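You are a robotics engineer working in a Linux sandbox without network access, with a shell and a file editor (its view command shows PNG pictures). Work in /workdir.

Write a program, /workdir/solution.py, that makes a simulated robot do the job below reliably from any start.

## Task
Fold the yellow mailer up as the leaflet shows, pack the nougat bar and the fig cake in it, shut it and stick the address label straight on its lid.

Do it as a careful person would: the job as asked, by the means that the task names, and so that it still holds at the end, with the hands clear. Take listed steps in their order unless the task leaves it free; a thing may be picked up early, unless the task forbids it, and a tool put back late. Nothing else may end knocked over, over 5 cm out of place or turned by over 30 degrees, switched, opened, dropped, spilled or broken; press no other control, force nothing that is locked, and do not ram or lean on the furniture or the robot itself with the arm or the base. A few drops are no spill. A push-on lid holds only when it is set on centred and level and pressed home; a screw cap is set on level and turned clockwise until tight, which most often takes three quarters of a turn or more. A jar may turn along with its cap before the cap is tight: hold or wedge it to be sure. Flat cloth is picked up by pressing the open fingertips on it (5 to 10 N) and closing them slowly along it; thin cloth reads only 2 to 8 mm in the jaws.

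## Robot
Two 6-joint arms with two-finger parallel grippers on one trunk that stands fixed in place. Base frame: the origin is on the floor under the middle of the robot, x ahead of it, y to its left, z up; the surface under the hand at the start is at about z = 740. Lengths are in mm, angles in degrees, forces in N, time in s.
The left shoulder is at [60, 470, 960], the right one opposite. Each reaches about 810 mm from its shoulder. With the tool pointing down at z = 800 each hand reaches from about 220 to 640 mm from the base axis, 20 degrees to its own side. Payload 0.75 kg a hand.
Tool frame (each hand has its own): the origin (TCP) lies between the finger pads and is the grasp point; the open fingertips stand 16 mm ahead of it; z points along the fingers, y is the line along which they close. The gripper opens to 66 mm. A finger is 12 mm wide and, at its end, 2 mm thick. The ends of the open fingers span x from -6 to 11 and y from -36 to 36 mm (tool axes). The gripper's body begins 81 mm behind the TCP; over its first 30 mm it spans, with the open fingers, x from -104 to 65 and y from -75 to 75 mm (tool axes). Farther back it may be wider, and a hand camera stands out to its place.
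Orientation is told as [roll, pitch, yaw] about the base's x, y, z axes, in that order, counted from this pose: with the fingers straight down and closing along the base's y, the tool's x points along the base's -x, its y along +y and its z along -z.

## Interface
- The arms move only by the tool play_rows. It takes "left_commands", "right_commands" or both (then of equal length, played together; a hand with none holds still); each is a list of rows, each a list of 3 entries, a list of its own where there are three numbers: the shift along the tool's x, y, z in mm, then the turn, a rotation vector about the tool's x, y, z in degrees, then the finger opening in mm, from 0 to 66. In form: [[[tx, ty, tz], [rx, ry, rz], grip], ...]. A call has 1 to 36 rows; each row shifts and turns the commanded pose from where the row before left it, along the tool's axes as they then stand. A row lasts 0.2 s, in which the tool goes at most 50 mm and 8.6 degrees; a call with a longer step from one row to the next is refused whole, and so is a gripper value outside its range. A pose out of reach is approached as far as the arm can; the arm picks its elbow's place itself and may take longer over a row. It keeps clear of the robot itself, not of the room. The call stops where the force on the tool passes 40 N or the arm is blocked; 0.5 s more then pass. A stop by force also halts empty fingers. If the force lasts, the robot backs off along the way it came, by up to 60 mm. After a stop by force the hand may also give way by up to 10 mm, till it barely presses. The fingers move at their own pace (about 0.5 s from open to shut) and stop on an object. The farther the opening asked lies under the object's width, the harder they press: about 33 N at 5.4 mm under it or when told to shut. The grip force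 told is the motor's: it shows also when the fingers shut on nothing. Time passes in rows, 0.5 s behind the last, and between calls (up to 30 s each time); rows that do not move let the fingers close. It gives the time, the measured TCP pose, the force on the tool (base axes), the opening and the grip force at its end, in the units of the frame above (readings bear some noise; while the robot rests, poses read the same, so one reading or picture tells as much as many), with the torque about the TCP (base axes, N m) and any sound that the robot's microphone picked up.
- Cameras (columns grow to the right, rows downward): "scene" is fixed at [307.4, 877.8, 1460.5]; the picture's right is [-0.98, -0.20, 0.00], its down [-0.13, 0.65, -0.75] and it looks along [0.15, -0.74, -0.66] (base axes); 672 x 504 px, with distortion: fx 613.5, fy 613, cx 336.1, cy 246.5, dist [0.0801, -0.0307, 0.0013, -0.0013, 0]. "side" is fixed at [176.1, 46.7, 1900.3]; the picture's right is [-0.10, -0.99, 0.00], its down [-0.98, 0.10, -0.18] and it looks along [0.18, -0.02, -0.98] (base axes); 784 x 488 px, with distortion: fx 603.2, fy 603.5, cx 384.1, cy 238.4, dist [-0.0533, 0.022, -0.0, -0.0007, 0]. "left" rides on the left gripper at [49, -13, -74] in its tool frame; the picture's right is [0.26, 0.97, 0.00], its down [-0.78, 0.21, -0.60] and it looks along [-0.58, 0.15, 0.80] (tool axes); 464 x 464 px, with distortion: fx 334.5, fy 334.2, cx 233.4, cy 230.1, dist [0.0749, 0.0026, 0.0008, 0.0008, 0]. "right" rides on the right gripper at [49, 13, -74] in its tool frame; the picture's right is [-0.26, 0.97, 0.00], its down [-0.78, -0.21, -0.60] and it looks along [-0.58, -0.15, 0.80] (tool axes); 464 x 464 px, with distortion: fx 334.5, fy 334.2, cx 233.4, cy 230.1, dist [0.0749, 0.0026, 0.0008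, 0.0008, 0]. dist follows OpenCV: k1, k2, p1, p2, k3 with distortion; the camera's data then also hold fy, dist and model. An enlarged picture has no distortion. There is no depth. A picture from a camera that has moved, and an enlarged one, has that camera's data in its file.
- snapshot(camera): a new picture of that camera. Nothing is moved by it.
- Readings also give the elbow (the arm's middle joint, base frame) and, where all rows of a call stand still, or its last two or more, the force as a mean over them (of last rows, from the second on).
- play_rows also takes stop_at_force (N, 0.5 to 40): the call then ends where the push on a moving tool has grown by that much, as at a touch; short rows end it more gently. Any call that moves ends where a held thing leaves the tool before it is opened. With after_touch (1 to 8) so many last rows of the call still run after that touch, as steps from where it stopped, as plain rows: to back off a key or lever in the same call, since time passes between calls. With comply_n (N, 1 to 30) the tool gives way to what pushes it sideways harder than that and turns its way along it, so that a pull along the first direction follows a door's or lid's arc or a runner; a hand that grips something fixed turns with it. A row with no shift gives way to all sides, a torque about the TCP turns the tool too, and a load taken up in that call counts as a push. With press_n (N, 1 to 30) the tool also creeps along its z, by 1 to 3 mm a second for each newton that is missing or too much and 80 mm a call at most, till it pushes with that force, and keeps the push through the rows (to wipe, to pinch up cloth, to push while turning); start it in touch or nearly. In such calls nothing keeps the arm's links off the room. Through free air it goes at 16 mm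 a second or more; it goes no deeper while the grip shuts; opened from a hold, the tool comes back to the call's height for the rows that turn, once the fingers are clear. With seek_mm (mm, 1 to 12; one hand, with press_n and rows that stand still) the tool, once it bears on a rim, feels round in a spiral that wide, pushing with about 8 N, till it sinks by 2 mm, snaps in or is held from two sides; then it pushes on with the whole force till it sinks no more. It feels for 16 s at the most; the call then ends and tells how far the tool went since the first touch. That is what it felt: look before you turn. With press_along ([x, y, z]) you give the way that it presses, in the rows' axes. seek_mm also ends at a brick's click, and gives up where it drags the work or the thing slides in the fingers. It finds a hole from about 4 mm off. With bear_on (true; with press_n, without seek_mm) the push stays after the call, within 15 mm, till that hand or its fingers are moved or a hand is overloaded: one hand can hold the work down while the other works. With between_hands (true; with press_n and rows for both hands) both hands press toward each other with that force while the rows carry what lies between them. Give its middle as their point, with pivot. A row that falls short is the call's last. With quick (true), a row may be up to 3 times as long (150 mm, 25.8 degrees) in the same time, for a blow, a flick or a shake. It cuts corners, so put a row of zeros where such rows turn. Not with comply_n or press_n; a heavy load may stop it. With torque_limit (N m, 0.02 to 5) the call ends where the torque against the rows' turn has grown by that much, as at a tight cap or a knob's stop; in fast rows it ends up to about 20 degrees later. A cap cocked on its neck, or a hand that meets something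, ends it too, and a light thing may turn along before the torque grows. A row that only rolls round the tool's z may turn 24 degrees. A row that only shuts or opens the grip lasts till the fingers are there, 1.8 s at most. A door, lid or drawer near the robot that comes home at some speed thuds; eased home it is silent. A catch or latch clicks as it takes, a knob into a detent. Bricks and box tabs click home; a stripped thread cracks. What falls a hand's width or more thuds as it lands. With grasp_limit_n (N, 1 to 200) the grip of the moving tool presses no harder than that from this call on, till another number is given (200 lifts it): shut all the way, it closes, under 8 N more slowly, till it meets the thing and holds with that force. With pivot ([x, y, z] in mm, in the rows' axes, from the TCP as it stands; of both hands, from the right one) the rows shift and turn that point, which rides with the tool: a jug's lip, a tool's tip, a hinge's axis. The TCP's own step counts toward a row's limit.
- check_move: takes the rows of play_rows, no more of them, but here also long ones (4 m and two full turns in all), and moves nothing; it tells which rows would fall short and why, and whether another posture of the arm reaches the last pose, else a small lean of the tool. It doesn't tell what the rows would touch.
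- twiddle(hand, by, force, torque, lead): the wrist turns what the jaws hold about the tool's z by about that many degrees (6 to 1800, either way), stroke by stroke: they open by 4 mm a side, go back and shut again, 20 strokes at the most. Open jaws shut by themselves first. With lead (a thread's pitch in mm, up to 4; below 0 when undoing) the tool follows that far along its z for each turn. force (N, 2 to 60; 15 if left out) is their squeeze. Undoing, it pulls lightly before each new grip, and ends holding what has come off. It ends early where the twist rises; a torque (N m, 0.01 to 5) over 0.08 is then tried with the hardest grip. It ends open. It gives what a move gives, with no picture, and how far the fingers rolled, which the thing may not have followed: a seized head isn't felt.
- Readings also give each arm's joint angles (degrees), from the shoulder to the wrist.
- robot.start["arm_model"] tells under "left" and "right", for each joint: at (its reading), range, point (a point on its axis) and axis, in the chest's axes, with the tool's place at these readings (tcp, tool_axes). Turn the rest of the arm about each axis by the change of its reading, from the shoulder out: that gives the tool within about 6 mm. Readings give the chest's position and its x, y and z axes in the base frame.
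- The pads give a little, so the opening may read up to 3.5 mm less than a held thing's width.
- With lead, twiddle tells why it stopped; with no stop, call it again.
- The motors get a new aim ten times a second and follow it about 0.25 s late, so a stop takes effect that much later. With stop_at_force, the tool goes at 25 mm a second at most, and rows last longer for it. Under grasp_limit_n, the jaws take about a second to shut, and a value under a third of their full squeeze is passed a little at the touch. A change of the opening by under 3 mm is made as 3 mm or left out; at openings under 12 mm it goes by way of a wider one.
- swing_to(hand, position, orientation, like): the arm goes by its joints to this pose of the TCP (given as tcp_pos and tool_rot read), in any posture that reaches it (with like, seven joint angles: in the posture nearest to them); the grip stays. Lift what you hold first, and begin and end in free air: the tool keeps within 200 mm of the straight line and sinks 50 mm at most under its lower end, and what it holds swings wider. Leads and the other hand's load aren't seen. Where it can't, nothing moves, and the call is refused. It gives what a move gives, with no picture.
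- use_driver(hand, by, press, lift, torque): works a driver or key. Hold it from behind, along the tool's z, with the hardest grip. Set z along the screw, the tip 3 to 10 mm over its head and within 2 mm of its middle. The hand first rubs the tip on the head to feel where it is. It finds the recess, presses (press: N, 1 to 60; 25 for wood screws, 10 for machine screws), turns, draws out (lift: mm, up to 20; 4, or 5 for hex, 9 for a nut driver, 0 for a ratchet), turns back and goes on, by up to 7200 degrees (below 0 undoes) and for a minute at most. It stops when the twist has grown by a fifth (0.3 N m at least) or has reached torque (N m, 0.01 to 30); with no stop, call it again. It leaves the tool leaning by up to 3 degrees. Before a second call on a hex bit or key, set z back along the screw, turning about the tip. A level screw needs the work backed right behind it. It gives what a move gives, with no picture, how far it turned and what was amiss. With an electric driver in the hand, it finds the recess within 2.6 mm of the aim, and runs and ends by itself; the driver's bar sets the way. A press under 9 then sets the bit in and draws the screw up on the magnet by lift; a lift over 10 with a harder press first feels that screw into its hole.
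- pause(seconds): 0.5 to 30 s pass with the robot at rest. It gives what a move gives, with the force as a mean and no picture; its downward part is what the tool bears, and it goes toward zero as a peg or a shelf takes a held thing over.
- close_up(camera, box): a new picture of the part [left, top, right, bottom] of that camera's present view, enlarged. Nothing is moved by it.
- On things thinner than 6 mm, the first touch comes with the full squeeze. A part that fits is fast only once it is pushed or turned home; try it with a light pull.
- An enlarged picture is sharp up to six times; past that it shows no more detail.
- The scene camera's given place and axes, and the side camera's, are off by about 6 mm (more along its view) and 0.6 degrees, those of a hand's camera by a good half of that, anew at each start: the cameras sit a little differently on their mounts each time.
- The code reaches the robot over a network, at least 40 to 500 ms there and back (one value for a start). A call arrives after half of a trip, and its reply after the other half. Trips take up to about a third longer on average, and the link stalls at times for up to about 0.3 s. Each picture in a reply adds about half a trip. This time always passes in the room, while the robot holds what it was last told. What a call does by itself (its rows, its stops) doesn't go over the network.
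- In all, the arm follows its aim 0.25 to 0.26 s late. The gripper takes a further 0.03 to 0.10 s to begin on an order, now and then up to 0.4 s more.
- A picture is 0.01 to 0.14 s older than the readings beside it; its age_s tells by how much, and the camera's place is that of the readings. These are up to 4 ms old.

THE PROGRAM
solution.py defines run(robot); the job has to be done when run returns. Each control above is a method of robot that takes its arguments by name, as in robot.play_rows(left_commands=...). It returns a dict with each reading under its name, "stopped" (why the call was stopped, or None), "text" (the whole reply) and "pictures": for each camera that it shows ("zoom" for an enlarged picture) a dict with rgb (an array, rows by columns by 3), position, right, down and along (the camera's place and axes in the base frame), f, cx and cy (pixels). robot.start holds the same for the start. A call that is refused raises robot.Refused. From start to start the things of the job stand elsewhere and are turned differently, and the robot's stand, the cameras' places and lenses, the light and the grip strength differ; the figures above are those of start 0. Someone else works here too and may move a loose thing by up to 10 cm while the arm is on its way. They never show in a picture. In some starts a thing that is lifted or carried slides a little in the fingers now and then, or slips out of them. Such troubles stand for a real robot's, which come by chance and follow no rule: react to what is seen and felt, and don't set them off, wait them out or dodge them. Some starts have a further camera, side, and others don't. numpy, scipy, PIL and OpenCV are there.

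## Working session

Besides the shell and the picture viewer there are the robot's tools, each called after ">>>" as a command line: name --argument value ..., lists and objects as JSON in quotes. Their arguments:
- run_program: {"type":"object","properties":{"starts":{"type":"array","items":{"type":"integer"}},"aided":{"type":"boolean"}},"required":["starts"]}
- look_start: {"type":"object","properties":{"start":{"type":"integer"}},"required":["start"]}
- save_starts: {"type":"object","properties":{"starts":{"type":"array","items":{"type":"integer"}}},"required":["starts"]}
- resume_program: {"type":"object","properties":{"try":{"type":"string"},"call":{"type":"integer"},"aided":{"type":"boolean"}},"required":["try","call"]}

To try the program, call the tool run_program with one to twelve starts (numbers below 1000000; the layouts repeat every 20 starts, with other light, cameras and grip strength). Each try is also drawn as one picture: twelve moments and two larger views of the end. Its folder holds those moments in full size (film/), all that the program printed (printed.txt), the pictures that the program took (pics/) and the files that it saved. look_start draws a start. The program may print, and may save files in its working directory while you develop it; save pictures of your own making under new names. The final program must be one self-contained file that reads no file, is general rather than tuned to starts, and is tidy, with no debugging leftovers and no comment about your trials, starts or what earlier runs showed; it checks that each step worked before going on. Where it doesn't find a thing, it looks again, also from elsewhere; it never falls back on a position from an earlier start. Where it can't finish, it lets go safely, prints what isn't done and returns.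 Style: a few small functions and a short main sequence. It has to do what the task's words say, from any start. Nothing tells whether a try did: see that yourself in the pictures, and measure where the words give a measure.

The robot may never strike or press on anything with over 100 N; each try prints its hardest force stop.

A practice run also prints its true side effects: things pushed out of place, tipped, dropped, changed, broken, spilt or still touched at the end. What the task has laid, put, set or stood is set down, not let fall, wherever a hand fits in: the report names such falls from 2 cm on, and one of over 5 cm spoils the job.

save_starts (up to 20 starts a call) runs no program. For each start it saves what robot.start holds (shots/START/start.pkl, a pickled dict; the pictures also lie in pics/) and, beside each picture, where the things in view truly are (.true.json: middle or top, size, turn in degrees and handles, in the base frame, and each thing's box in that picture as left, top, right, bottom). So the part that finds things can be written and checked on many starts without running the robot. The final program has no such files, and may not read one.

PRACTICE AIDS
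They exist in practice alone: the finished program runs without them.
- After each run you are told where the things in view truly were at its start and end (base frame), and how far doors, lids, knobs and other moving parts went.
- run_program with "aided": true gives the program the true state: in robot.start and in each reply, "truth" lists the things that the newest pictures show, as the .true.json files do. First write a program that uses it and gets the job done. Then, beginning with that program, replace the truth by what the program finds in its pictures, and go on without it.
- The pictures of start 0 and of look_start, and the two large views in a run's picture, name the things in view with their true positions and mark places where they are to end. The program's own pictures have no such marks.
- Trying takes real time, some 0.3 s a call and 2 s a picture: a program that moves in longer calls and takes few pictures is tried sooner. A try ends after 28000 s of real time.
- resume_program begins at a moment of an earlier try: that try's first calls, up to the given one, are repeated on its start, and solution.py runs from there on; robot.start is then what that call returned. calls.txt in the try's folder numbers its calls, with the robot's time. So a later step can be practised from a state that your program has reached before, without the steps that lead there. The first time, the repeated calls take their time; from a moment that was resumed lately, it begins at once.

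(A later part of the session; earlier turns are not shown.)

```bash
cd /workdir && cat src/d_*.py src/e_*.py src/f_*.py
```

```text
ARM_DOUBT=np.r_[1.5,1.5,1.5,4,2,3,0,.08,.08,.2,.3,0,6,6,6,.5,.5,.5,3,3,3,.35,.35,.35]
FIXED_CAMERA_DOUBT=np.array([8,8,10,.6,.6,.6])
MIDDLE=np.array([400,0,TABLE])
def told_pose(reading,hand):
    turn=Rotation.from_euler('xyz',reading[hand+'_tool_rot'],degrees=True).as_matrix()
    return pose(reading[hand+'_tcp_pos'],turn@np.diag([-1,1,-1]))
def told_joints(reading,hand):
    """The joint readings, refined by the finer reading of the tool's pose."""
    q=np.delete(reading[hand+'_joint angles'],2).astype(float); told=told_pose(reading,hand); weight=np.repeat([1,2],3)
    slope=jacobian(hand,q)*(weight*np.repeat([np.pi/180,1],3))[:,None]; error=change_between(told,forward(hand,q),told[:3,3])*weight
    return q+np.linalg.solve(slope.T@slope+4*np.eye(6),slope.T@error)
def weight_torques(hand,q):
    tool,points,directions=links(hand,q); masses=np.array([(points[1]+points[2])/2,(points[2]+points[3])/2,points[3]+tool[:3,2]*85])
    levers=np.array([(masses[first:]-point).sum(0) for point,first in zip(points,(0,0,1,2,2,2))])
    return .0085*(levers[:,0]*directions[:,1]-levers[:,1]*directions[:,0])
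class Rig:
    """Where the hands and cameras truly are, given what they read.

    An arm's errors are its joints' offsets, their sag under its weight, the shift of its foot and that of its camera.
    """
    def __init__(self,start):
        told={name:Camera(picture).pose for name,picture in start['pictures'].items()}
        self.mount={hand:inv(told_pose(start,hand))@told.pop(hand) for hand in HANDS}
        self.told=told; self.fixed=dict(told); self.errors={hand:np.zeros(len(ARM_DOUBT)) for hand in HANDS}; self.views=[]
    def tool(self,hand,q,errors=None):
        errors=self.errors[hand] if errors is None else errors
        return nudge(forward(hand,q+errors[:6]+errors[6:12]*weight_torques(hand,q)),errors[12:18],MIDDLE)
    def camera(self,hand,q,errors=None):
        errors=self.errors[hand] if errors is None else errors
        return self.tool(hand,q,errors)@nudge(self.mount[hand],errors[18:])
    def joints(self,hand,M,near=None):
        """Joint readings at which the tool truly is at a pose; None out of reach."""
        q=inverse(hand,M,near)
        for _ in range(3):
            if q is None: break
            q=inverse(hand,forward(hand,q)@inv(self.tool(hand,q))@M,q)
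        return q
    def add_view(self,hand,q,fit,where):
        """Notes how a hand's camera saw the mailer while it lay at a known pose."""
        covariance=fit.covariance[:6,:6]+np.diag([.5,.5,.5,.1,.1,.1])**2; seen=inv(fit.cameras[0].pose)@fit.mailer().pose
        self.views.append([where,hand,q,seen,np.linalg.cholesky(np.linalg.inv(covariance)).T])
    def solve(self):
        """Fits the arms' errors to all views. Gives the shift of the whole scene that goes with them."""
        def unpack(x):
            return about(MIDDLE,Rz(x[2]))@shift(x[0],x[1],0),dict(zip(HANDS,x[3:].reshape(2,-1)*ARM_DOUBT))
        def residuals(x):
            moved,errors=unpack(x); parts=[x[3:]]
            for where,hand,q,seen,weight in self.views:
                parts.append(weight@change_between(self.camera(hand,q,errors[hand])@seen,moved@where,where[:3,3]))
            for name,told in self.told.items(): parts.append(change_between(moved@self.fixed[name],told,told[:3,3])/FIXED_CAMERA_DOUBT)
            return np.concatenate(parts)
        start=np.concatenate([np.zeros(3)]+[self.errors[hand]/(ARM_DOUBT+1e-9) for hand in HANDS])
        result=least_squares(residuals,start,loss='soft_l1',f_scale=2,max_nfev=8); moved,self.errors=unpack(result.x)
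        self.fixed={name:moved@where for name,where in self.fixed.items()}
        for view in self.views: view[0]=moved@view[0]
        note('solve',len(self.views),round(result.cost,1),result.x[:3],*[self.errors[hand][:6] for hand in HANDS])
        return moved
STIFFNESS=np.array([2.8,3.6,6.5,1.,2.2,.25])
LAG_RISING=np.array([.2,.85,.4,.3,.35,.3])
LAG_FALLING=np.array([-.2,-1.45,-.55,-.3,-.45,-.3])
ROW_LIMIT=np.array([49,8.5])
NO_FORCE=np.zeros(3)
SIGHT=unit([0,-.25,1])
PLATE=np.array([[-200,-700,815],[172,700,845]])
class Aim(NamedTuple):
    """A tool pose, the opening of the fingers (None leaves it) and the force that the tool is to exert there."""
    pose:np.ndarray
    grip:float=None
    force:np.ndarray=NO_FORCE
def rows_between(A,B,grip,count):
    steps=[inv(blend(A,B,i/count))@blend(A,B,(i+1)/count) for i in range(count)]
    return [[step[:3,3].tolist(),rotvec(step[:3,:3]).tolist(),float(grip)] for step in steps]
def box_gap(points,low,high): return np.linalg.norm(np.maximum(np.maximum(low-points,points-high),0),axis=-1).min()
def rod_gap(points,a,b): return np.linalg.norm(points-a-np.outer(np.clip((points-a)@(b-a)/((b-a)@(b-a)),0,1),b-a),axis=1).min()
class Arm:
    """One soft arm. Its motors are led by what friction and the wanted force will take."""
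    def __init__(self,bench,hand):
        self.bench=bench; self.hand=hand; self.grip=self.width(); self.hold=None; self.way=np.zeros(6); self.forget_aim()
    def forget_aim(self):
        self.q=self.sprung=self.sent=self.joints(); self.force=NO_FORCE; self.bias=np.zeros(6)
    def joints(self): return told_joints(self.bench.reading,self.hand)
    def width(self): return self.bench.reading[self.hand+'_width']
    def squeeze(self): return self.bench.reading[self.hand+'_gripper_force']
    def at(self): return self.bench.rig.tool(self.hand,self.joints())
    def aim(self): return self.bench.rig.tool(self.hand,self.q)
    def solve(self,M,near=None):
        q=self.bench.rig.joints(self.hand,M,near)
        if not within_limits(q): raise Trouble(f'the {self.hand} hand cannot reach {M[:3,3].round()}')
        return q
    def reaches(self,M):
        q=self.bench.rig.joints(self.hand,M); return within_limits(q,4) and q[2]>28 and q[4]>15
    def lead(self,q,force):
        """What to tell the motors so that the joints get to q and the tool exerts a force."""
        sprung=q+jacobian(self.hand,q)[:3].T@force/1000/STIFFNESS
        self.way=np.clip(self.way+(sprung-self.sprung)/.25,-1,1); self.q,self.sprung,self.force=q,sprung,force
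        return sprung+self.bias+(LAG_RISING*(1+self.way)+LAG_FALLING*(1-self.way))/2
    def go(self,*aims,**options): self.bench.go({self:list(aims)},**options)
    def set_grip(self,width,wait=3,**options): self.go(Aim(self.aim(),width,self.force),wait=wait,**options)
    def unload(self): self.go(Aim(self.aim()))
    def back_off(self,distance): self.go(Aim(self.aim()@shift(0,0,-distance)))
    def rise(self,height): self.go(Aim(shift(0,0,height)@self.aim()))
    def trim(self): self.bias=self.bias+(self.q-self.joints())/2
    def settle(self,tries=3):
        """Works off what is left between the tool and its aim."""
        for _ in range(tries):
            if apart(self.at(),self.aim())[0]<1.2: return
            error=self.q-self.joints(); turning=(np.abs(error)>.12)&(error*self.way<=0)
            self.way=np.where(turning,np.sign(error),self.way)
            self.bench.send({self:[(np.where(turning,self.q+.8*np.where(error>0,LAG_RISING,LAG_FALLING),self.sent+error),self.grip)]})
    def body(self,q,width):
        """Convex pieces of the gripper and the arm in the base frame."""
        tool=self.bench.rig.tool(self.hand,q); joints=links(self.hand,q)[1]; cube=corners(*[(-23,23)]*3)
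        return [apply(tool,piece) for piece in hand_shape(width)]+[np.r_[joints[i]+cube,joints[i+1]+cube] for i in (1,2)]
    def gap(self,q,width,obstacles,floor=TABLE):
        """Least distance of the gripper and the forearm from some points, the table and the robot's own plate."""
        tool=self.bench.rig.tool(self.hand,q); local=apply(inv(tool),obstacles); pieces=hand_shape(width)
        own=apply(tool,np.concatenate(pieces)); joints=links(self.hand,q)[1]
        gaps=[box_gap(local,piece.min(0),piece.max(0)) for piece in pieces]
        return min(*gaps,rod_gap(obstacles,joints[2],joints[3])-40,own[:,2].min()-floor,box_gap(own,*PLATE))
    def route(self,M,width):
        """Joint angles along the shortest of a few detours to a pose that keeps clear of everything."""
        obstacles=self.bench.obstacles(self); goal=self.solve(M); rig=self.bench.rig; routes=[]
        raised=lambda A:[[]]+[[rig.joints(self.hand,shift(*offset)@A)] for offset in ((0,0,60),(0,0,150),(-50,60*SIDE[self.hand],110))]
        for leave in raised(self.aim()):
            for arrive in raised(M):
                for middle in ([],[self.solve(self.rest)]):
                    keys=[self.q,*leave,*middle,*arrive,goal]
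                    if all(map(within_limits,keys[1:])): routes.append(between(keys,[3.5,3.5,4,7,7,8]))
        ends=self.gap(self.q,width,obstacles),self.gap(goal,width,obstacles); best=-np.inf,None
        for path in sorted(routes,key=len):
            ramp=np.arange(len(path)); wanted=np.minimum(np.minimum(ends[0]+3*ramp,ends[1]+3*ramp[::-1])-2,25)
            margin=min(self.gap(q,width,obstacles)-least for q,least in zip(path,wanted))
            if margin>best[0]+2: best=margin,path
            if margin>=0: break
        note('   route',self.hand,len(best[1]),'margin %.0f'%best[0],np.round(ends),only=best[0]<0 or min(ends)<8)
        return best[1]
    def travel(self,aim,wait=0):
        """Goes to a pose through free air, in whatever way the joints need."""
        grip=self.grip if aim.grip is None else aim.grip
        self.bench.run({self:[(q,grip,NO_FORCE) for q in self.route(aim.pose,max(grip,self.grip))]},wait)
    def idle(self): return apart(self.aim(),self.rest)[0]<40
    def park(self):
        if not self.idle(): self.travel(Aim(self.rest))
    def mirrored(self,R):
        """For the right hand, the mirror image of an orientation meant for the left one."""
        flip=np.diag([1,SIDE[self.hand],1]); return flip@R@flip
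    def view_pose(self,target,R,distance):
        """Free tool pose with the given orientation from which the camera looks at a target, or past it; else None."""
        camera=pose([0,0,0],R)@self.bench.rig.mount[self.hand]; obstacles=self.bench.obstacles(self)
        position=np.clip(target-apply(camera,SIGHT*distance),[230,-600,830],[560,600,1100])
        for share in np.arange(0,.8,.1):
            M=pose(position+share*([340,200*SIDE[self.hand],900]-position),R)
            if self.reaches(M) and self.gap(self.solve(M),66,obstacles)>35: return M
    def view_poses(self,target,distance,tilt):
        """Free poses for looking at a target from several sides, the best aimed first."""
        outward=np.degrees(np.arctan2(*(target-shoulder(self.hand))[1::-1])); mount=self.bench.rig.mount[self.hand]
        poses=[self.view_pose(target,lean(tilt,outward+turn,-90),distance) for turn in (0,50,-50,100,-100)]
        miss=lambda M:np.linalg.norm(apply(inv(M@mount),target)-distance*SIGHT)//30
        return sorted([M for M in poses if M is not None],key=miss)
class Arms:
    """Both arms, and the link to the robot."""
    def __init__(self,robot):
        self.robot=robot; self.reading=robot.start; self.rig=Rig(robot.start); self.heard=''
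        self.arms={hand:Arm(self,hand) for hand in HANDS}
    def go(self,aims,step=25,turn=7,wait=0,**options):
        """Moves arms together along straight lines through their aims."""
        aims={arm:[aim] if isinstance(aim,Aim) else aim for arm,aim in aims.items()}; paths={arm:[] for arm in aims}
        last={arm:(Aim(arm.aim(),arm.grip,arm.force),arm.q) for arm in aims}
        for i in range(max(map(len,aims.values()))):
            legs={arm:(*last[arm],way[min(i,len(way)-1)]) for arm,way in aims.items()}
            count=max(int(max(*apart(a.pose,b.pose)/[step,turn],np.linalg.norm(b.force-a.force)/6,1)+.99) for a,_,b in legs.values())
            for arm,(a,q,b) in legs.items():
                grip=a.grip if b.grip is None else b.grip
                for t in np.arange(1,count+1)/count:
                    q=arm.solve(blend(a.pose,b.pose,t),q); paths[arm].append((q,grip,a.force+(b.force-a.force)*t))
                last[arm]=Aim(b.pose,grip,b.force),q
        self.run(paths,wait,**options)
    def follow(self,aims_at,values,step=40,**options):
        """Moves arms through the aims that a function gives for each of some values."""
        aims=[aims_at(value) for value in values]
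        self.go({arm:[entry[arm] for entry in aims] for arm in aims[0]},step,**options)
    def run(self,paths,wait=0,**options):
        self.send({arm:[(arm.lead(q,force),grip) for q,grip,force in path+path[-1:]*wait] for arm,path in paths.items()},**options)
    def send(self,orders,**options):
        """Plays lists of motor angles and openings, in as few calls as fit."""
        done=0; length=max(map(len,orders.values()))
        while done<length:
            rows={arm:[] for arm in orders}; source=[]
            while done<length:
                legs={arm:(forward(arm.hand,arm.sent),forward(arm.hand,order[done][0])) for arm,order in orders.items()}
                count=max(int(max(apart(*leg)/ROW_LIMIT))+1 for leg in legs.values())
                if source and len(source)+count>36: break
                for arm,order in orders.items():
                    arm.sent,arm.grip=order[done]; rows[arm]+=rows_between(*legs[arm],arm.grip,count)
                source+=[done]*count; done+=1
            self.reading=self.robot.play_rows(**{arm.hand+'_commands':rows[arm] for arm in rows},**options)
            self.heard+=str(self.reading.get('heard','')); why=self.reading['stopped'] or ''
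            if 'left the tool' in why:
                done=source[int(why.split('row ')[1].split()[0])-1]
                for arm in self.arms.values():
                    orders.setdefault(arm,[(arm.sent,arm.grip)]*length); arm.sent=arm.joints()
            elif why or 'short' in self.reading['text']:
                for arm in self.arms.values(): arm.forget_aim()
                note('TEXT',[x for x in self.reading['text'].split('\n') if 'short' in x]); raise Trouble(why or 'an arm fell short of its aim')
CELL=10
MAP_X,MAP_Y,MAP_Z=np.arange(220,800,CELL),np.arange(-480,680,CELL),TABLE+np.arange(2,280,20)
VOXELS=corners(MAP_X,MAP_Y,MAP_Z).reshape(len(MAP_X),len(MAP_Y),len(MAP_Z),3)
BLANK_MIDDLE=np.array([0,50,0])
WORK_SPACE=corners(np.arange(250,620,40),np.arange(-200,260,40),[TABLE,TABLE+100])
CALIBRATION_VIEWS=((0,-58,-60,380),(10,-58,10,340),(35,-58,35,300),(35,-108,-20,300),(-15,-58,-100,300),(40,-3,-160,300),(15,-58,170,340),(30,-58,120,260))
class Bench(Arms):
    """The arms with what they know of the table: the mailer, and the space that was seen to be empty."""
    def __init__(self,robot):
        super().__init__(robot); self.mailer=None; self.empty=np.zeros(VOXELS.shape[:3],bool)
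        self.lens={name:Camera(picture) for name,picture in robot.start['pictures'].items()}
        for arm in self.arms.values(): arm.rest=self.rest_pose(arm)
    def rest_pose(self,arm):
        """A pose beside the work from which the hand's camera sees it and the arm hides the least from the fixed ones."""
        def hidden(M):
            cameras=[Camera(self.robot.start['pictures'][name]) for name in self.rig.fixed]
            for camera in cameras:
                for piece in arm.body(arm.solve(M),66): camera.hide(piece)
            return -sum(camera.sample(WORK_SPACE)[1].mean() for camera in cameras)-abs(M[1,3])/4000
        places=[np.array([x,y*SIDE[arm.hand],1000]) for x in (250,330,450) for y in (310,420)]
        return min([pose(place,lean(10,np.degrees(np.arctan2(*(MIDDLE-place)[1::-1])),-90)) for place in places],key=hidden)
    def picture(self,name,points=None):
        """A new picture of a hand's camera, or a fixed camera's close-up of some points."""
        if name in HANDS:
            camera=Camera(self.robot.snapshot(camera=name)['pictures'][name]); camera.play=2.
            camera.pose=self.rig.camera(name,self.arms[name].joints())
        else:
            pixels=self.lens[name].project(points,self.rig.fixed[name]); size=self.lens[name].size
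            box=np.r_[np.clip(pixels.min(0)-20,0,size-60),np.clip(pixels.max(0)+20,60,size)]
            camera=Camera(self.robot.close_up(camera=name,box=box.tolist())['pictures']['zoom']); camera.pose=self.rig.fixed[name]
        for hand,arm in self.arms.items():
            for piece in arm.body(arm.joints(),arm.width())[:6 if hand==name else None]: camera.hide(piece,3 if hand==name else 6)
        camera.hide(corners(np.linspace(*PLATE[:,0],9),np.linspace(*PLATE[:,1],29),PLATE[:,2])); camera.name=name
        return camera
    def pictures(self,points):
        """New pictures of some points by all cameras that have them in view."""
        def sees(hand):
            return self.lens[hand].sample(points,self.rig.camera(hand,self.arms[hand].joints()))[1].mean()>.25
        return [self.picture(name,points) for name in [*self.rig.fixed,*filter(sees,HANDS)]]
    def carve(self,camera):
        """Notes as empty the space through which a picture shows the table or the flat blank."""
        colour,shown=camera.sample(VOXELS); eye=camera.pose[:3,3]
        foot=eye+(VOXELS-eye)*((eye[2]-TABLE)/np.maximum(eye[2]-VOXELS[...,2:],1))
        on_blank=np.linalg.norm(foot-apply(self.mailer.pose,BLANK_MIDDLE),axis=-1)<260
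        self.empty|=shown&(like_table(colour)+like_card(colour)*on_blank>.6)
    def heights(self):
        """How many levels of the map may be filled over each place."""
        return ndimage.grey_opening(np.cumprod(~self.empty,axis=2).sum(2),2)
    def things(self):
        """Points on top of whatever stands round the mailer."""
        levels=self.heights(); rows,columns=np.nonzero(levels); return (VOXELS[rows,columns,levels[rows,columns]-1]+10*EZ)[::2]
    def obstacles(self,arm):
        """Points on all that an arm has to keep clear of."""
        other=self.arms[HANDS[arm.hand=='left']]; pieces=other.body(other.q,other.grip)
        points=[piece+(piece[::-1]-piece)*share for piece in pieces for share in (0,.15,.3,.45)]
        if self.mailer is not None: points+=[self.mailer.points(),self.things()]
        return np.concatenate(points)
    def fit(self,cameras,doubt,or_else=()):
        """Fits the mailer to some pictures, and searches round its believed place if they don't bear it out there."""
        mailer=self.mailer; doubt=np.r_[doubt,list(mailer.doubt.values())]; fit=max([Fit(cameras,Mailer(mailer.pose,mailer.angles|other),doubt) for other in ({},*or_else)],key=Fit.support)
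        if fit.score()<.7:
            fit=max(fit,Fit(cameras,Mailer(search_mailer(cameras,mailer,128,40),mailer.angles),doubt),key=Fit.score)
        return fit
    def look(self,tag='',aloft=False,by=None,or_else=()):
        """Updates the belief about the mailer. With by, it is placed as that arm's own camera has it."""
        doubt=(10,10,10,3,3,4) if aloft else (8,8,1 if by else .5,.4,.4,3); cameras=self.pictures(self.mailer.points())
        for camera in cameras:
            if by: camera.play=.2 if camera.name==by.hand else 3.
        fit=self.fit(cameras,doubt,or_else)
        for arm in self.arms.values():
            if fit.score()<.5 and arm.idle():
                for M in arm.view_poses(self.mailer.points().mean(0),380,0)[:1]:
                    arm.travel(Aim(M),wait=1); fit=self.fit(self.pictures(self.mailer.points()),doubt,or_else); arm.park()
        checked(self,fit,tag)
        if fit.score()<.4: raise Trouble('the mailer is not where it should be')
        seen=fit.mailer(); self.mailer.pose=seen.pose; self.mailer.angles=seen.angles
        if not aloft: self.mailer.pose=pose(seen.pose[:3,3] if by else [*seen.pose[:2,3],TABLE],Rz(yaw_of(seen.pose)))
        for name,spread in zip(NAMES[1:],fit.spread[6:]): self.mailer.doubt[name]=max(spread,min(self.mailer.doubt[name],4))
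        for arm in self.arms.values():
            if arm.hold: arm.hold.renew()
    def find_blank(self):
        """Finds the flat blank, and by it where the fixed cameras truly are."""
        cameras=[self.picture(name,VOXELS[:45,15:90,0].reshape(-1,3)-[100,0,0]) for name in self.rig.fixed]
        places=corners(np.arange(100,700,8),np.arange(-350,450,8),[TABLE])
        card=places[sum(like_card(colour)*shown for colour,shown in (camera.sample(places) for camera in cameras))>.5]
        if len(card)<300: raise Trouble('there is no flat mailer in view')
        guess=Mailer(pose(np.median(card,axis=0),np.eye(3))); self.mailer=Mailer(search_mailer(cameras,guess,128,180))
        doubt=np.r_[15,15,12,.7,.7,3,list(self.mailer.doubt.values())]
        for name in self.rig.fixed:
            camera=self.picture(name,self.mailer.points()); fit=Fit([camera],self.mailer,doubt)
            note('fixed',name,round(fit.score(),2),fit.change[:6],fit.spread[:6])
            if fit.score()>.4: self.rig.fixed[name]=camera.pose=self.mailer.pose@inv(fit.mailer().pose)@camera.pose
        for name in self.rig.fixed: self.carve(self.picture(name,VOXELS[::5,::5,0].reshape(-1,3)))
    def calibrate(self,arm):
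        """Shows the flat blank to a hand's camera from many postures, to learn how the arm's readings err."""
        used=0
        for tilt,azimuth,roll,distance in CALIBRATION_VIEWS:
            M=arm.view_pose(apply(self.mailer.pose,BLANK_MIDDLE),arm.mirrored(lean(tilt,azimuth,roll)),distance)
            if M is None: continue
            arm.travel(Aim(M,66),wait=1); camera=self.picture(arm.hand); camera.play=.01
            doubt=np.r_[np.repeat([15,4] if used<3 else [8,2],3),list(self.mailer.doubt.values())]
            guess=Mailer(search_mailer([camera],self.mailer,64,16)); fit=Fit([camera],guess,doubt)
            if used>2 and apart(fit.mailer().pose,self.mailer.pose)[0]>10 or fit.score()<.6:
                self.look('moved?'); fit=Fit([camera],Mailer(search_mailer([camera],self.mailer,64,16)),doubt)
            note('view',arm.hand,round(fit.score(),2),len(fit.matched),change_between(fit.mailer().pose,self.mailer.pose,self.mailer.pose[:3,3]),arm.q.round())
            if fit.score()>.6:
                self.rig.add_view(arm.hand,arm.joints(),fit,self.mailer.pose); used+=1
                if used in (1,3,5): self.mailer.pose=self.rig.solve()@self.mailer.pose
                camera.pose=self.mailer.pose@inv(fit.mailer().pose)@camera.pose; self.carve(camera)
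        if used<4: raise Trouble(f'the {arm.hand} camera does not make out the mailer')
        self.mailer.pose=self.rig.solve()@self.mailer.pose; arm.park()
```

```bash
cd /workdir && cat src/g_*.py src/h_*.py src/i_*.py src/j_*.py
```

```text
STAGE=np.array([450,10,-100])
PLACES=np.arange(275,520,10),np.arange(-120,200,10),np.arange(-180,180,10)
DRAG_SPOTS=[(side*x,y) for side in (1,-1) for x,y in ((128,0),(190,0),(120,85),(120,-85),(108,183),(45,256))]
def blank_pose(place):
    """Pose of the flat blank whose middle lies at x, y and a turn."""
    return on_table(*place)@shift(*-BLANK_MIDDLE)
def blank_place(mailer): return np.r_[apply(mailer.pose,BLANK_MIDDLE)[:2],yaw_of(mailer.pose)]
def crowding(bench):
    """For each of the places, how hard the flat blank would crowd the other things there."""
    free=bench.heights()==0; free[:3]=True
    room=CELL*(ndimage.distance_transform_edt(free)-ndimage.distance_transform_edt(~free))
    rim=MARK_PLACE[MARK_BEYOND<0][::3]-BLANK_MIDDLE; middles=corners(*PLACES[:2],[0])-[MAP_X[0],MAP_Y[0],0]; costs=[]
    for yaw in PLACES[2]:
        cells=(middles[:,None]+rim@Rz(yaw).T)[...,:2].transpose(2,0,1)/CELL
        costs.append((np.maximum(25-ndimage.map_coordinates(room,cells,order=1,mode='nearest'),0)**2).sum(1)/25)
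    return np.array(costs).T.reshape([len(axis) for axis in PLACES])
def plan_drag(bench):
    """Places that lead the blank through free room to where its front wall can be raised."""
    cost=crowding(bench); grid=corners(*PLACES).reshape(*cost.shape,3); steps=corners(*[(-1,0,1)]*3).astype(int)
    goal=np.unravel_index((cost+(((grid-STAGE)/[3.5,8,3])**2).sum(-1)).argmin(),cost.shape); lengths=np.linalg.norm(steps,axis=1)
    left=np.full(cost.shape,1e6)
    for _ in range(80):
        left[goal]=0; left=ndimage.grey_erosion(left,structure=-lengths.reshape(3,3,3),mode='wrap')+cost/20+.01; left[[0,-1]]=left[:,[0,-1]]=1e6
    left[goal]=0; here=blank_place(bench.mailer); offset=grid-here; offset[...,2]=wrap(offset[...,2])
    cell=np.unravel_index((np.linalg.norm(offset,axis=-1)+left/1e3).argmin(),cost.shape); path=[here]
    while cell!=goal and len(path)<100:
        near=(cell+steps)%cost.shape; cell=tuple(near[(left[tuple(near.T)]+lengths+1e3*(lengths==0)).argmin()])
        path.append(np.r_[grid[cell][:2],path[-1][2]+wrap(grid[cell][2]-path[-1][2])])
def drag_aim(arm,place,spot,height,force=0):
    point=apply(blank_pose(place),[*spot,height])
    return Aim(tip(point,Ry(np.interp(point[0],[260,380],[25,0]))@arm.mirrored(lean(20,-90,180))),0,-force*EZ)
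def drag_spots(bench,path):
    """Two spots far apart on the blank's small flaps that the hands can follow along a path; None if there are none."""
    things=bench.things(); places=path[[0,len(path)//2,-1]]
    def free(arm,spot):
        poses=[drag_aim(arm,place,spot,3).pose for place in places]
        return all(arm.reaches(M) and arm.gap(arm.solve(M),0,things,0)>18 for M in poses)
    def spread(pair):
        ways=np.array([Rz(place[2])[:2,:2]@np.subtract(*pair) for place in places])
        return min(ways[:,1].min()+100,np.linalg.norm(ways[0]),300)-abs(ways[:,0]).max()/10
    left,right=[[spot for spot in DRAG_SPOTS if free(arm,spot)] for arm in bench.arms.values()]
    pair=max([(a,b) for a in left for b in right],key=spread,default=None)
    return pair if pair and spread(pair)>150 else None
def drag(bench,path):
    """Leads the flat blank along some places, or the first of them, with a fingertip of each hand."""
    while (spots:=drag_spots(bench,path)) is None:
        if len(path)<3: raise Trouble('the hands cannot get at the flat mailer')
        path=path[:-1]
    path=ndimage.uniform_filter1d(np.r_[path[:1],path,path[-1:]],3,axis=0,mode='nearest'); note('spots',spots,path[-1])
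    def aims(place,*how): return {arm:drag_aim(arm,place,spot,*how) for arm,spot in zip(bench.arms.values(),spots)}
    for arm,aim in aims(path[0],45).items(): arm.travel(aim)
    bench.go(aims(path[0],12)); bench.go(aims(path[0],3),step=5); bench.go(aims(path[0],3,6))
    bench.follow(lambda place:aims(place,3,6),path,step=5,wait=1); tr(bench,'dragged')
    bench.go(aims(path[-1],3)); bench.go(aims(path[-1],45)); bench.mailer.pose=blank_pose(path[-1]); bench.look('dragged')
def place_blank(bench):
    for _ in range(12):
        path=plan_drag(bench); way=np.abs(path-path[0]); note('plan',path[0],path[-1],len(path))
        if (way[-1]<[14,18,8]).all(): return
        drag(bench,path[np.cumprod((way<[150,150,52]).all(1))>0])
    raise Trouble('the flat mailer does not follow the fingers')
class End:
    """The mailer as one hand has it before it: that hand's end is +x, so that one set of moves serves both."""
    def __init__(self,bench,hand):
        self.bench=bench; self.hand=hand; self.near=bench.arms[hand]; self.far=bench.arms[HANDS[hand=='left']]
        self.flip=np.diag([-SIDE[hand],1,1,1.]); self.flip_tool=np.diag([1,-SIDE[hand],1,1.])
    def name(self,panel): return panel if panel in PANELS else f'{self.hand} {panel}'
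    def named(self,**angles): return {self.name(panel):angle for panel,angle in angles.items()}
    def __getitem__(self,panel): return self.bench.mailer.angles[self.name(panel)]
    def __setitem__(self,panel,angle): self.bench.mailer.bend(self.name(panel),angle)
    def panel(self,panel): return self.flip@panel_poses(self.bench.mailer.angles)[self.name(panel)]@self.flip
    def local(self,M): return inv(self.bench.mailer.pose@self.flip)@M@self.flip_tool
    def aim(self,M,grip=None,force=NO_FORCE):
        """The aim in the base frame for a tool pose and a force in this end's frame."""
        frame=self.bench.mailer.pose@self.flip; return Aim(frame@M@self.flip_tool,grip,frame[:3,:3]@force)
class Hold:
    """A hand's pinch on one panel of the mailer."""
    def __init__(self,end,panel,grasp=None):
        self.end=end; self.panel=panel; self.grasp=grasp; end.near.hold=self
        if grasp is None: self.renew()
    def renew(self): self.grasp=inv(self.end.panel(self.panel))@self.end.local(self.end.near.aim())
    def pose(self): return self.end.aim(self.end.panel(self.panel)@self.grasp).pose
def pinch(x,y,heading,camera_side):
    """Tool pose that takes the flat blank by its faces at x, y."""
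    return tip([x,y,CARD/2],axes(Rz(heading)@EX,x=camera_side*Rz(heading)@EY))
def shut_on(end,panel,least=1.,most=4.5,grasp=None):
    """Shuts the fingers on a panel, and makes sure by their opening that they have it."""
    arm=end.near; arm.set_grip(0); tr(end.bench,'pinched '+panel)
    if not least<arm.width()<most: raise Trouble(f'the {arm.hand} hand missed the {panel} panel')
    Hold(end,panel,grasp)
def let_go(arm,width=26,distance=70):
    arm.hold=None; arm.unload(); arm.set_grip(width); arm.back_off(distance)
def carry(bench,where=None,press=3,step=12,turn=4,wait=0,along=dict,**angles):
    """Moves the mailer to a pose and its creases to some angles; the hands that pinch it go along."""
    mailer=bench.mailer; start=mailer.pose; where=start if where is None else where
    holders=[arm for arm in bench.arms.values() if arm.hold]; bends={name:(mailer.angles[name],angle) for name,angle in angles.items()}
    distance,angle=apart(start,where); count=int(max(distance/step,(angle+max([abs(b-a) for a,b in bends.values()],default=0))/turn))+1
    def aims(share):
        mailer.pose=blend(start,where,share)
        for name,(a,b) in bends.items(): mailer.bend(name,a+(b-a)*share)
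        return {arm:Aim(arm.hold.pose(),0,-press*EZ) for arm in holders}|along()
    bench.follow(aims,np.arange(1,count+1)/count,wait=wait)
    for arm in holders:
        if arm.width()<.8: arm.hold=None; raise Trouble(f'the mailer slipped out of the {arm.hand} hand')
def polar(radius,angle,beside=0): return Ry(-angle)@[radius,0,-beside]
def raise_front(end):
    """One hand lifts the blank's front edge, rolls a fingertip under it, pushes the wall up and pinches it.

    The other hand holds the blank down: behind the back crease while the edge hangs by friction, then on the base.
    """
    bench=end.bench; lifter,holder=end.near,end.far; place_blank(bench); front=pose([30,-59,CARD/2],Rz(-90))
    def hold(height,force=NO_FORCE,rock=9):
        return end.aim(finger([24,70,height],Rz(12)@Rx(-rock)@lean(40,0,90),66,EY),66,force)
    def corner(point,tilt,skew,yaw,width,force):
        R=Rz(yaw)@Ry(tilt)@axes(-EZ,y=EX)@Ry(skew); return end.aim(front@pose(point-R@[-3,width/2,14.5],R),width,front[:3,:3]@force)
    def stand(height,force=NO_FORCE): return corner(np.array([64.5,0,height-CARD/2]),5,2,-8,30,force)
    def arc(key):
        angle,radius,inward,upward,*posture,rock=key; end['front']=angle
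        return {lifter:corner(polar(radius,angle,CARD/2),*posture,polar(-inward,angle,-upward)),holder:hold(5,-(2+.5*inward)*EY-17*EZ,rock)}
    def move(*keys): bench.follow(arc,keys,step=8,turn=4); tr(bench,'front %d'%keys[-1][0],TRUTH.get('back'),TRUTH.get('@front',{}).get('centre'))
    holder.travel(hold(37)); lifter.travel(stand(35),wait=1); bench.look('edge',by=lifter)
    bench.go({holder:hold(12),lifter:stand(8)}); holder.settle(2); lifter.settle(2)
    bench.go({holder:[hold(5),hold(5,-17*EZ)],lifter:[stand(0),stand(0,-6*EZ)]},step=4)
    move((0,60,16,-2,5,2,-8,30,9)); move((4,60,16,1,5,2,-8,30,9),(13,60,16,1,5,2,-8,30,9))
    move((13,60,16,1,5,-20,-8,30,9),(13,60,16,1,18,-20,13,30,9))
    move((20,59.5,13,3,25,-20,13,30,8),(26,59.5,10,6,26,-20,13,30,3))
    move(*[(*key,7,26,-20,13,30,-1) for key in ((32,59,8),(40,58,6),(50,56,5))],(60,52,4,7,24,-17,6,30,-1),(72,45,0,7,18,-15,0,30,-1))
    bench.look('pushed',or_else=[{'front':0}])
    if end['front']<45: raise Trouble('the front wall slipped off the finger')
    move(*[(72,radius,0,6,18,-15,0,width,-1) for radius,width in ((43,20),(36,12),(36,6),(36,2.8))])
    shut_on(end,'front'); holder.go(hold(15)); holder.back_off(130); holder.park(); bench.look('front held')
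def crease_front(end):
    """Bends the front wall far enough over to make it stay up."""
    bench=end.bench; carry(bench,front=90,press=7); carry(bench,on_table(330,45,-88),front=100)
    carry(bench,front=144,press=8,wait=1); tr(bench,'over'); carry(bench,front=95); bench.look('creased')
def sloped(x,y,height,slope,roll):
    """Pose of the blank lifted at its front, with its far end on the table."""
    return on_table(x,y,-90)@about([-62,0,0],Ry(-roll))@shift(0,0,height)@about([0,59,0],Rx(-slope))
def raise_back(end):
    """The other hand holds the blank up by its front wall, so that this one can take the back wall and bend it."""
    bench=end.bench; arm=end.near
    for slope,x,y in ((8,345,30),(16,340,25),(25,330,10),(37,305,-11)):
        carry(bench,sloped(x,y,225.5*cos_sin(slope)[1],slope,slope*.4),0,20,6,front=np.interp(slope,[0,37],[90,58]))
    tr(bench,'tipped'); bench.mailer.pose=end.far.at()@inv(end.far.aim())@bench.mailer.pose; held=end.far.hold.grasp
    grasp=pinch(80,89,214,1); end['back']=15; around=shift(0,0,-6)@end.panel('back')@grasp
    arm.travel(end.aim(shift(0,0,30)@around@shift(0,0,-80),60))
    arm.go(end.aim(around@shift(0,0,-70)),end.aim(around),step=15); arm.settle(); tr(bench,'around')
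    arm.go(end.aim(end.panel('back')@grasp,0)); shut_on(end,'back',grasp=grasp)
    carry(bench,sloped(335,20,85,15,5),0,front=75,back=45); tr(bench,'half')
    carry(bench,on_table(390,30,-90),front=92,back=80); tr(bench,'down')
    let_go(end.far,24,60); end.far.park(); carry(bench,back=108,press=8,wait=1); tr(bench,'over'); carry(bench,back=91)
    carry(bench,on_table(455,30,-90)); carry(bench,press=12,wait=1); bench.look('walls')
def fold_ear(end,wall,farthest):
    """Pushes the ear of the front or back wall in, and beyond, so that it stays there."""
    bench=end.bench; arm=end.near; ear=wall+' ear'; sign=1 if wall=='back' else -1; slant=cos_sin(end[wall])[0]
    def aims(angle):
        end[ear]=np.clip(angle,0,178); by=lambda *values:np.interp(angle,[0,60,90,160],values); height=by(21,22,23,23)
        R=Rz(sign*by(5,-2,-6,-18 if wall=='back' else -9))@Ry(by(52,55,58,62))@axes(-EZ,x=EX)
        point=[95,59-CARD/2+height*slant,height]+Rz(-angle)@[by(42,41,40,37),by(10,5,5,4),0]
        return {arm:end.aim(tip(point*[1,sign,1],R),0)}
    before=end[ear]; start=aims(min(before,60)-18)[arm].pose; end[ear]=before
    arm.travel(Aim(shift(0,0,75)@start@shift(0,0,-35),0)); arm.go(Aim(shift(0,0,20)@start@shift(0,0,-15)),Aim(start),step=15)
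    bench.follow(aims,np.ravel(between([[min(before,60)-18],[farthest]],8)),wait=1); tr(bench,'ear in')
    bench.follow(aims,np.ravel(between([[farthest],[72]],6))); end[ear]=80; arm.back_off(30); arm.rise(60); bench.look(ear)
def under_side(end):
    """Gets a finger under the side's flaps while the other hand tips the mailer, and keeps it under their edge as it is set down."""
    bench=end.bench; arm=end.near; flat=bench.mailer.pose; frame=flat@end.flip; by_back_wall=end.far.hold.panel=='back'
    if by_back_wall: y,height,tipped=24,16,flat@about([0,-59,0],Rx(36))
    else: y,height,tipped=0,72,shift(0,0,52)@frame@about([-100,0,0],Ry(-12))@end.flip
    def at(x,z): return Aim(frame@tip([x,y,z],Ry(42)@axes(-EZ,x=-EY))@end.flip_tool,0)
    def under_edge():
        x,_,z=apply(inv(frame)@bench.mailer.pose@end.flip,[98,y*1.5,0]); return {arm:at(x+np.sqrt(121**2-(height+30-z)**2)-12,height)}
    arm.travel(at(255,height+60)); carry(bench,tipped,2,wait=1,**{'back':76} if by_back_wall else {}); tr(bench,'tipped')
    arm.go(at(234,height),under_edge()[arm],step=12); tr(bench,'at edge')
    carry(bench,flat,10,step=8,along=under_edge,**{'back':80} if by_back_wall else {}); tr(bench,'lowered')
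    return [(8,2,2,35,y,42,0,0,0,0),(30,4,4,24,y-10,42,0,0,0,0)] if by_back_wall else [(50,5,5,22,y,42,0,0,0,0)]
def roll_side(end):
    """Raises the outer wall and rolls the inner one over the ears, with one finger holding the front wall upright."""
    bench=end.bench; arm=end.near; keys=under_side(end); slip=0; wall=88 if end.far.hold.panel=='back' else None
    def aims(key):
        end['outer'],end['top'],end['inner'],radius,y,outward,forward,yaw,width,force=key; inner=end.panel('inner')
        R=Ry(outward)@Rx(forward)@Rz(-yaw)@axes(-EZ,x=-EY)
        return {arm:end.aim(tip(apply(inner,[164+radius,y+slip,-1.5]),R,-width/2),width,force*inner[:3,2])}
    def move(tag,*more):
        keys.extend(more); bench.follow(aims,between(keys,[5,6,6,4,6,6,6,7,6,4]),wait=1); del keys[:-1]; tr(bench,tag)
    move('half',(60,8,6,17,-6,48,0,0,0,0)); bench.look('half',or_else=[end.named(outer=0,top=0,inner=0)])
    if end['outer']<40: raise Trouble('the side flaps slipped off the finger')
    if wall: carry(bench,press=12,back=88); bench.look('wall')
    move('up',(78,16,8,19,-34,30,8,-30,0,0),(90,34,10,19,-34,6,12,-92,0,3))
    for ear in ('front ear','back ear'): bench.mailer.bend(end.name(ear),90,2)
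    bench.look('up')
    move('over',(90,38,10,18,-34,4,12,-92,66,3),(90,42,10,18,-34,4,36,-92,66,3)); end['front']=88
    move('upright',(90,54,12,17,-34,4,42,-92,39,3))
    for _ in range(3*bool(wall)):
        bench.look('upright'); miss=wall-end['front']
        if abs(miss)<1.7: break
        slip+=miss; move('again',keys[0])
    move('flat',(90,88,12,16,-34,4,32,-92,34,7)); move('locked',(90,98,18,18,-34,0,24,-92,32,12)); slip=0
    move('swung',(90,98,20,20,-34,0,15,-92,56,8),(90,98,22,20,-32,4,12,-140,56,8),(90,98,24,20,-30,10,10,-180,45,7)); bench.look('swung')
    move('deep',(90,92,40,32,-30,8,8,-180,52,3),(90,90,50,45,-30,6,6,-180,52,2)); move('rolled',(90,88,72,46,-28,3,4,-180,27,1)); move('home',(90,88,82,46,-26,0,2,-180,17,0))
    bench.heard=''
    for tilt,x in ((3,91),(6,92),(9,93),(12,94),(0,95),(-6,95)):
        arm.go(end.aim(tip([x,-26,17],Ry(tilt)@Rx(2)@axes(-EZ,x=EY)),0),turn=2,wait=1); tr(bench,'rock %d'%tilt)
    end['top']=end['inner']=90; arm.set_grip(30); arm.back_off(70); bench.look('rolled')
def press_top(end):
    """Presses the rolled wall down, so that its tabs go home."""
    def at(height,force=0): return end.aim(tip([92,-15,height],axes(-EZ,x=EY)),0,-force*EZ)
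    arm=end.near; arm.go(at(75),at(68)); arm.settle(); arm.go(at(62),at(62,18),step=4,wait=1); tr(end.bench,'pressed'); arm.go(at(62),at(100))
    for panel in ('outer','top','inner','front ear','back ear','front','back'): end.bench.mailer.bend(end.name(panel),90,.5 if ' ' in end.name(panel) else 1.5)
def take_side(end):
    """This hand takes hold of its finished side wall, and the other one lets go."""
    def at(height): return end.aim(tip([94.8,-20,height],Rx(6)@axes(-EZ,x=EY)),30)
    arm=end.near; arm.travel(at(100)); arm.go(at(18),step=15); arm.settle(); shut_on(end,'outer',6,12)
    if end.far.hold: let_go(end.far,30); end.far.rise(60); end.far.park()
    end.bench.look('holds side')
def slide_to(bench,x,y):
    for arm in bench.arms.values():
        if not arm.hold: arm.park()
    carry(bench,on_table(x,y,-90)); carry(bench,press=12,wait=1); bench.look('slid')
```

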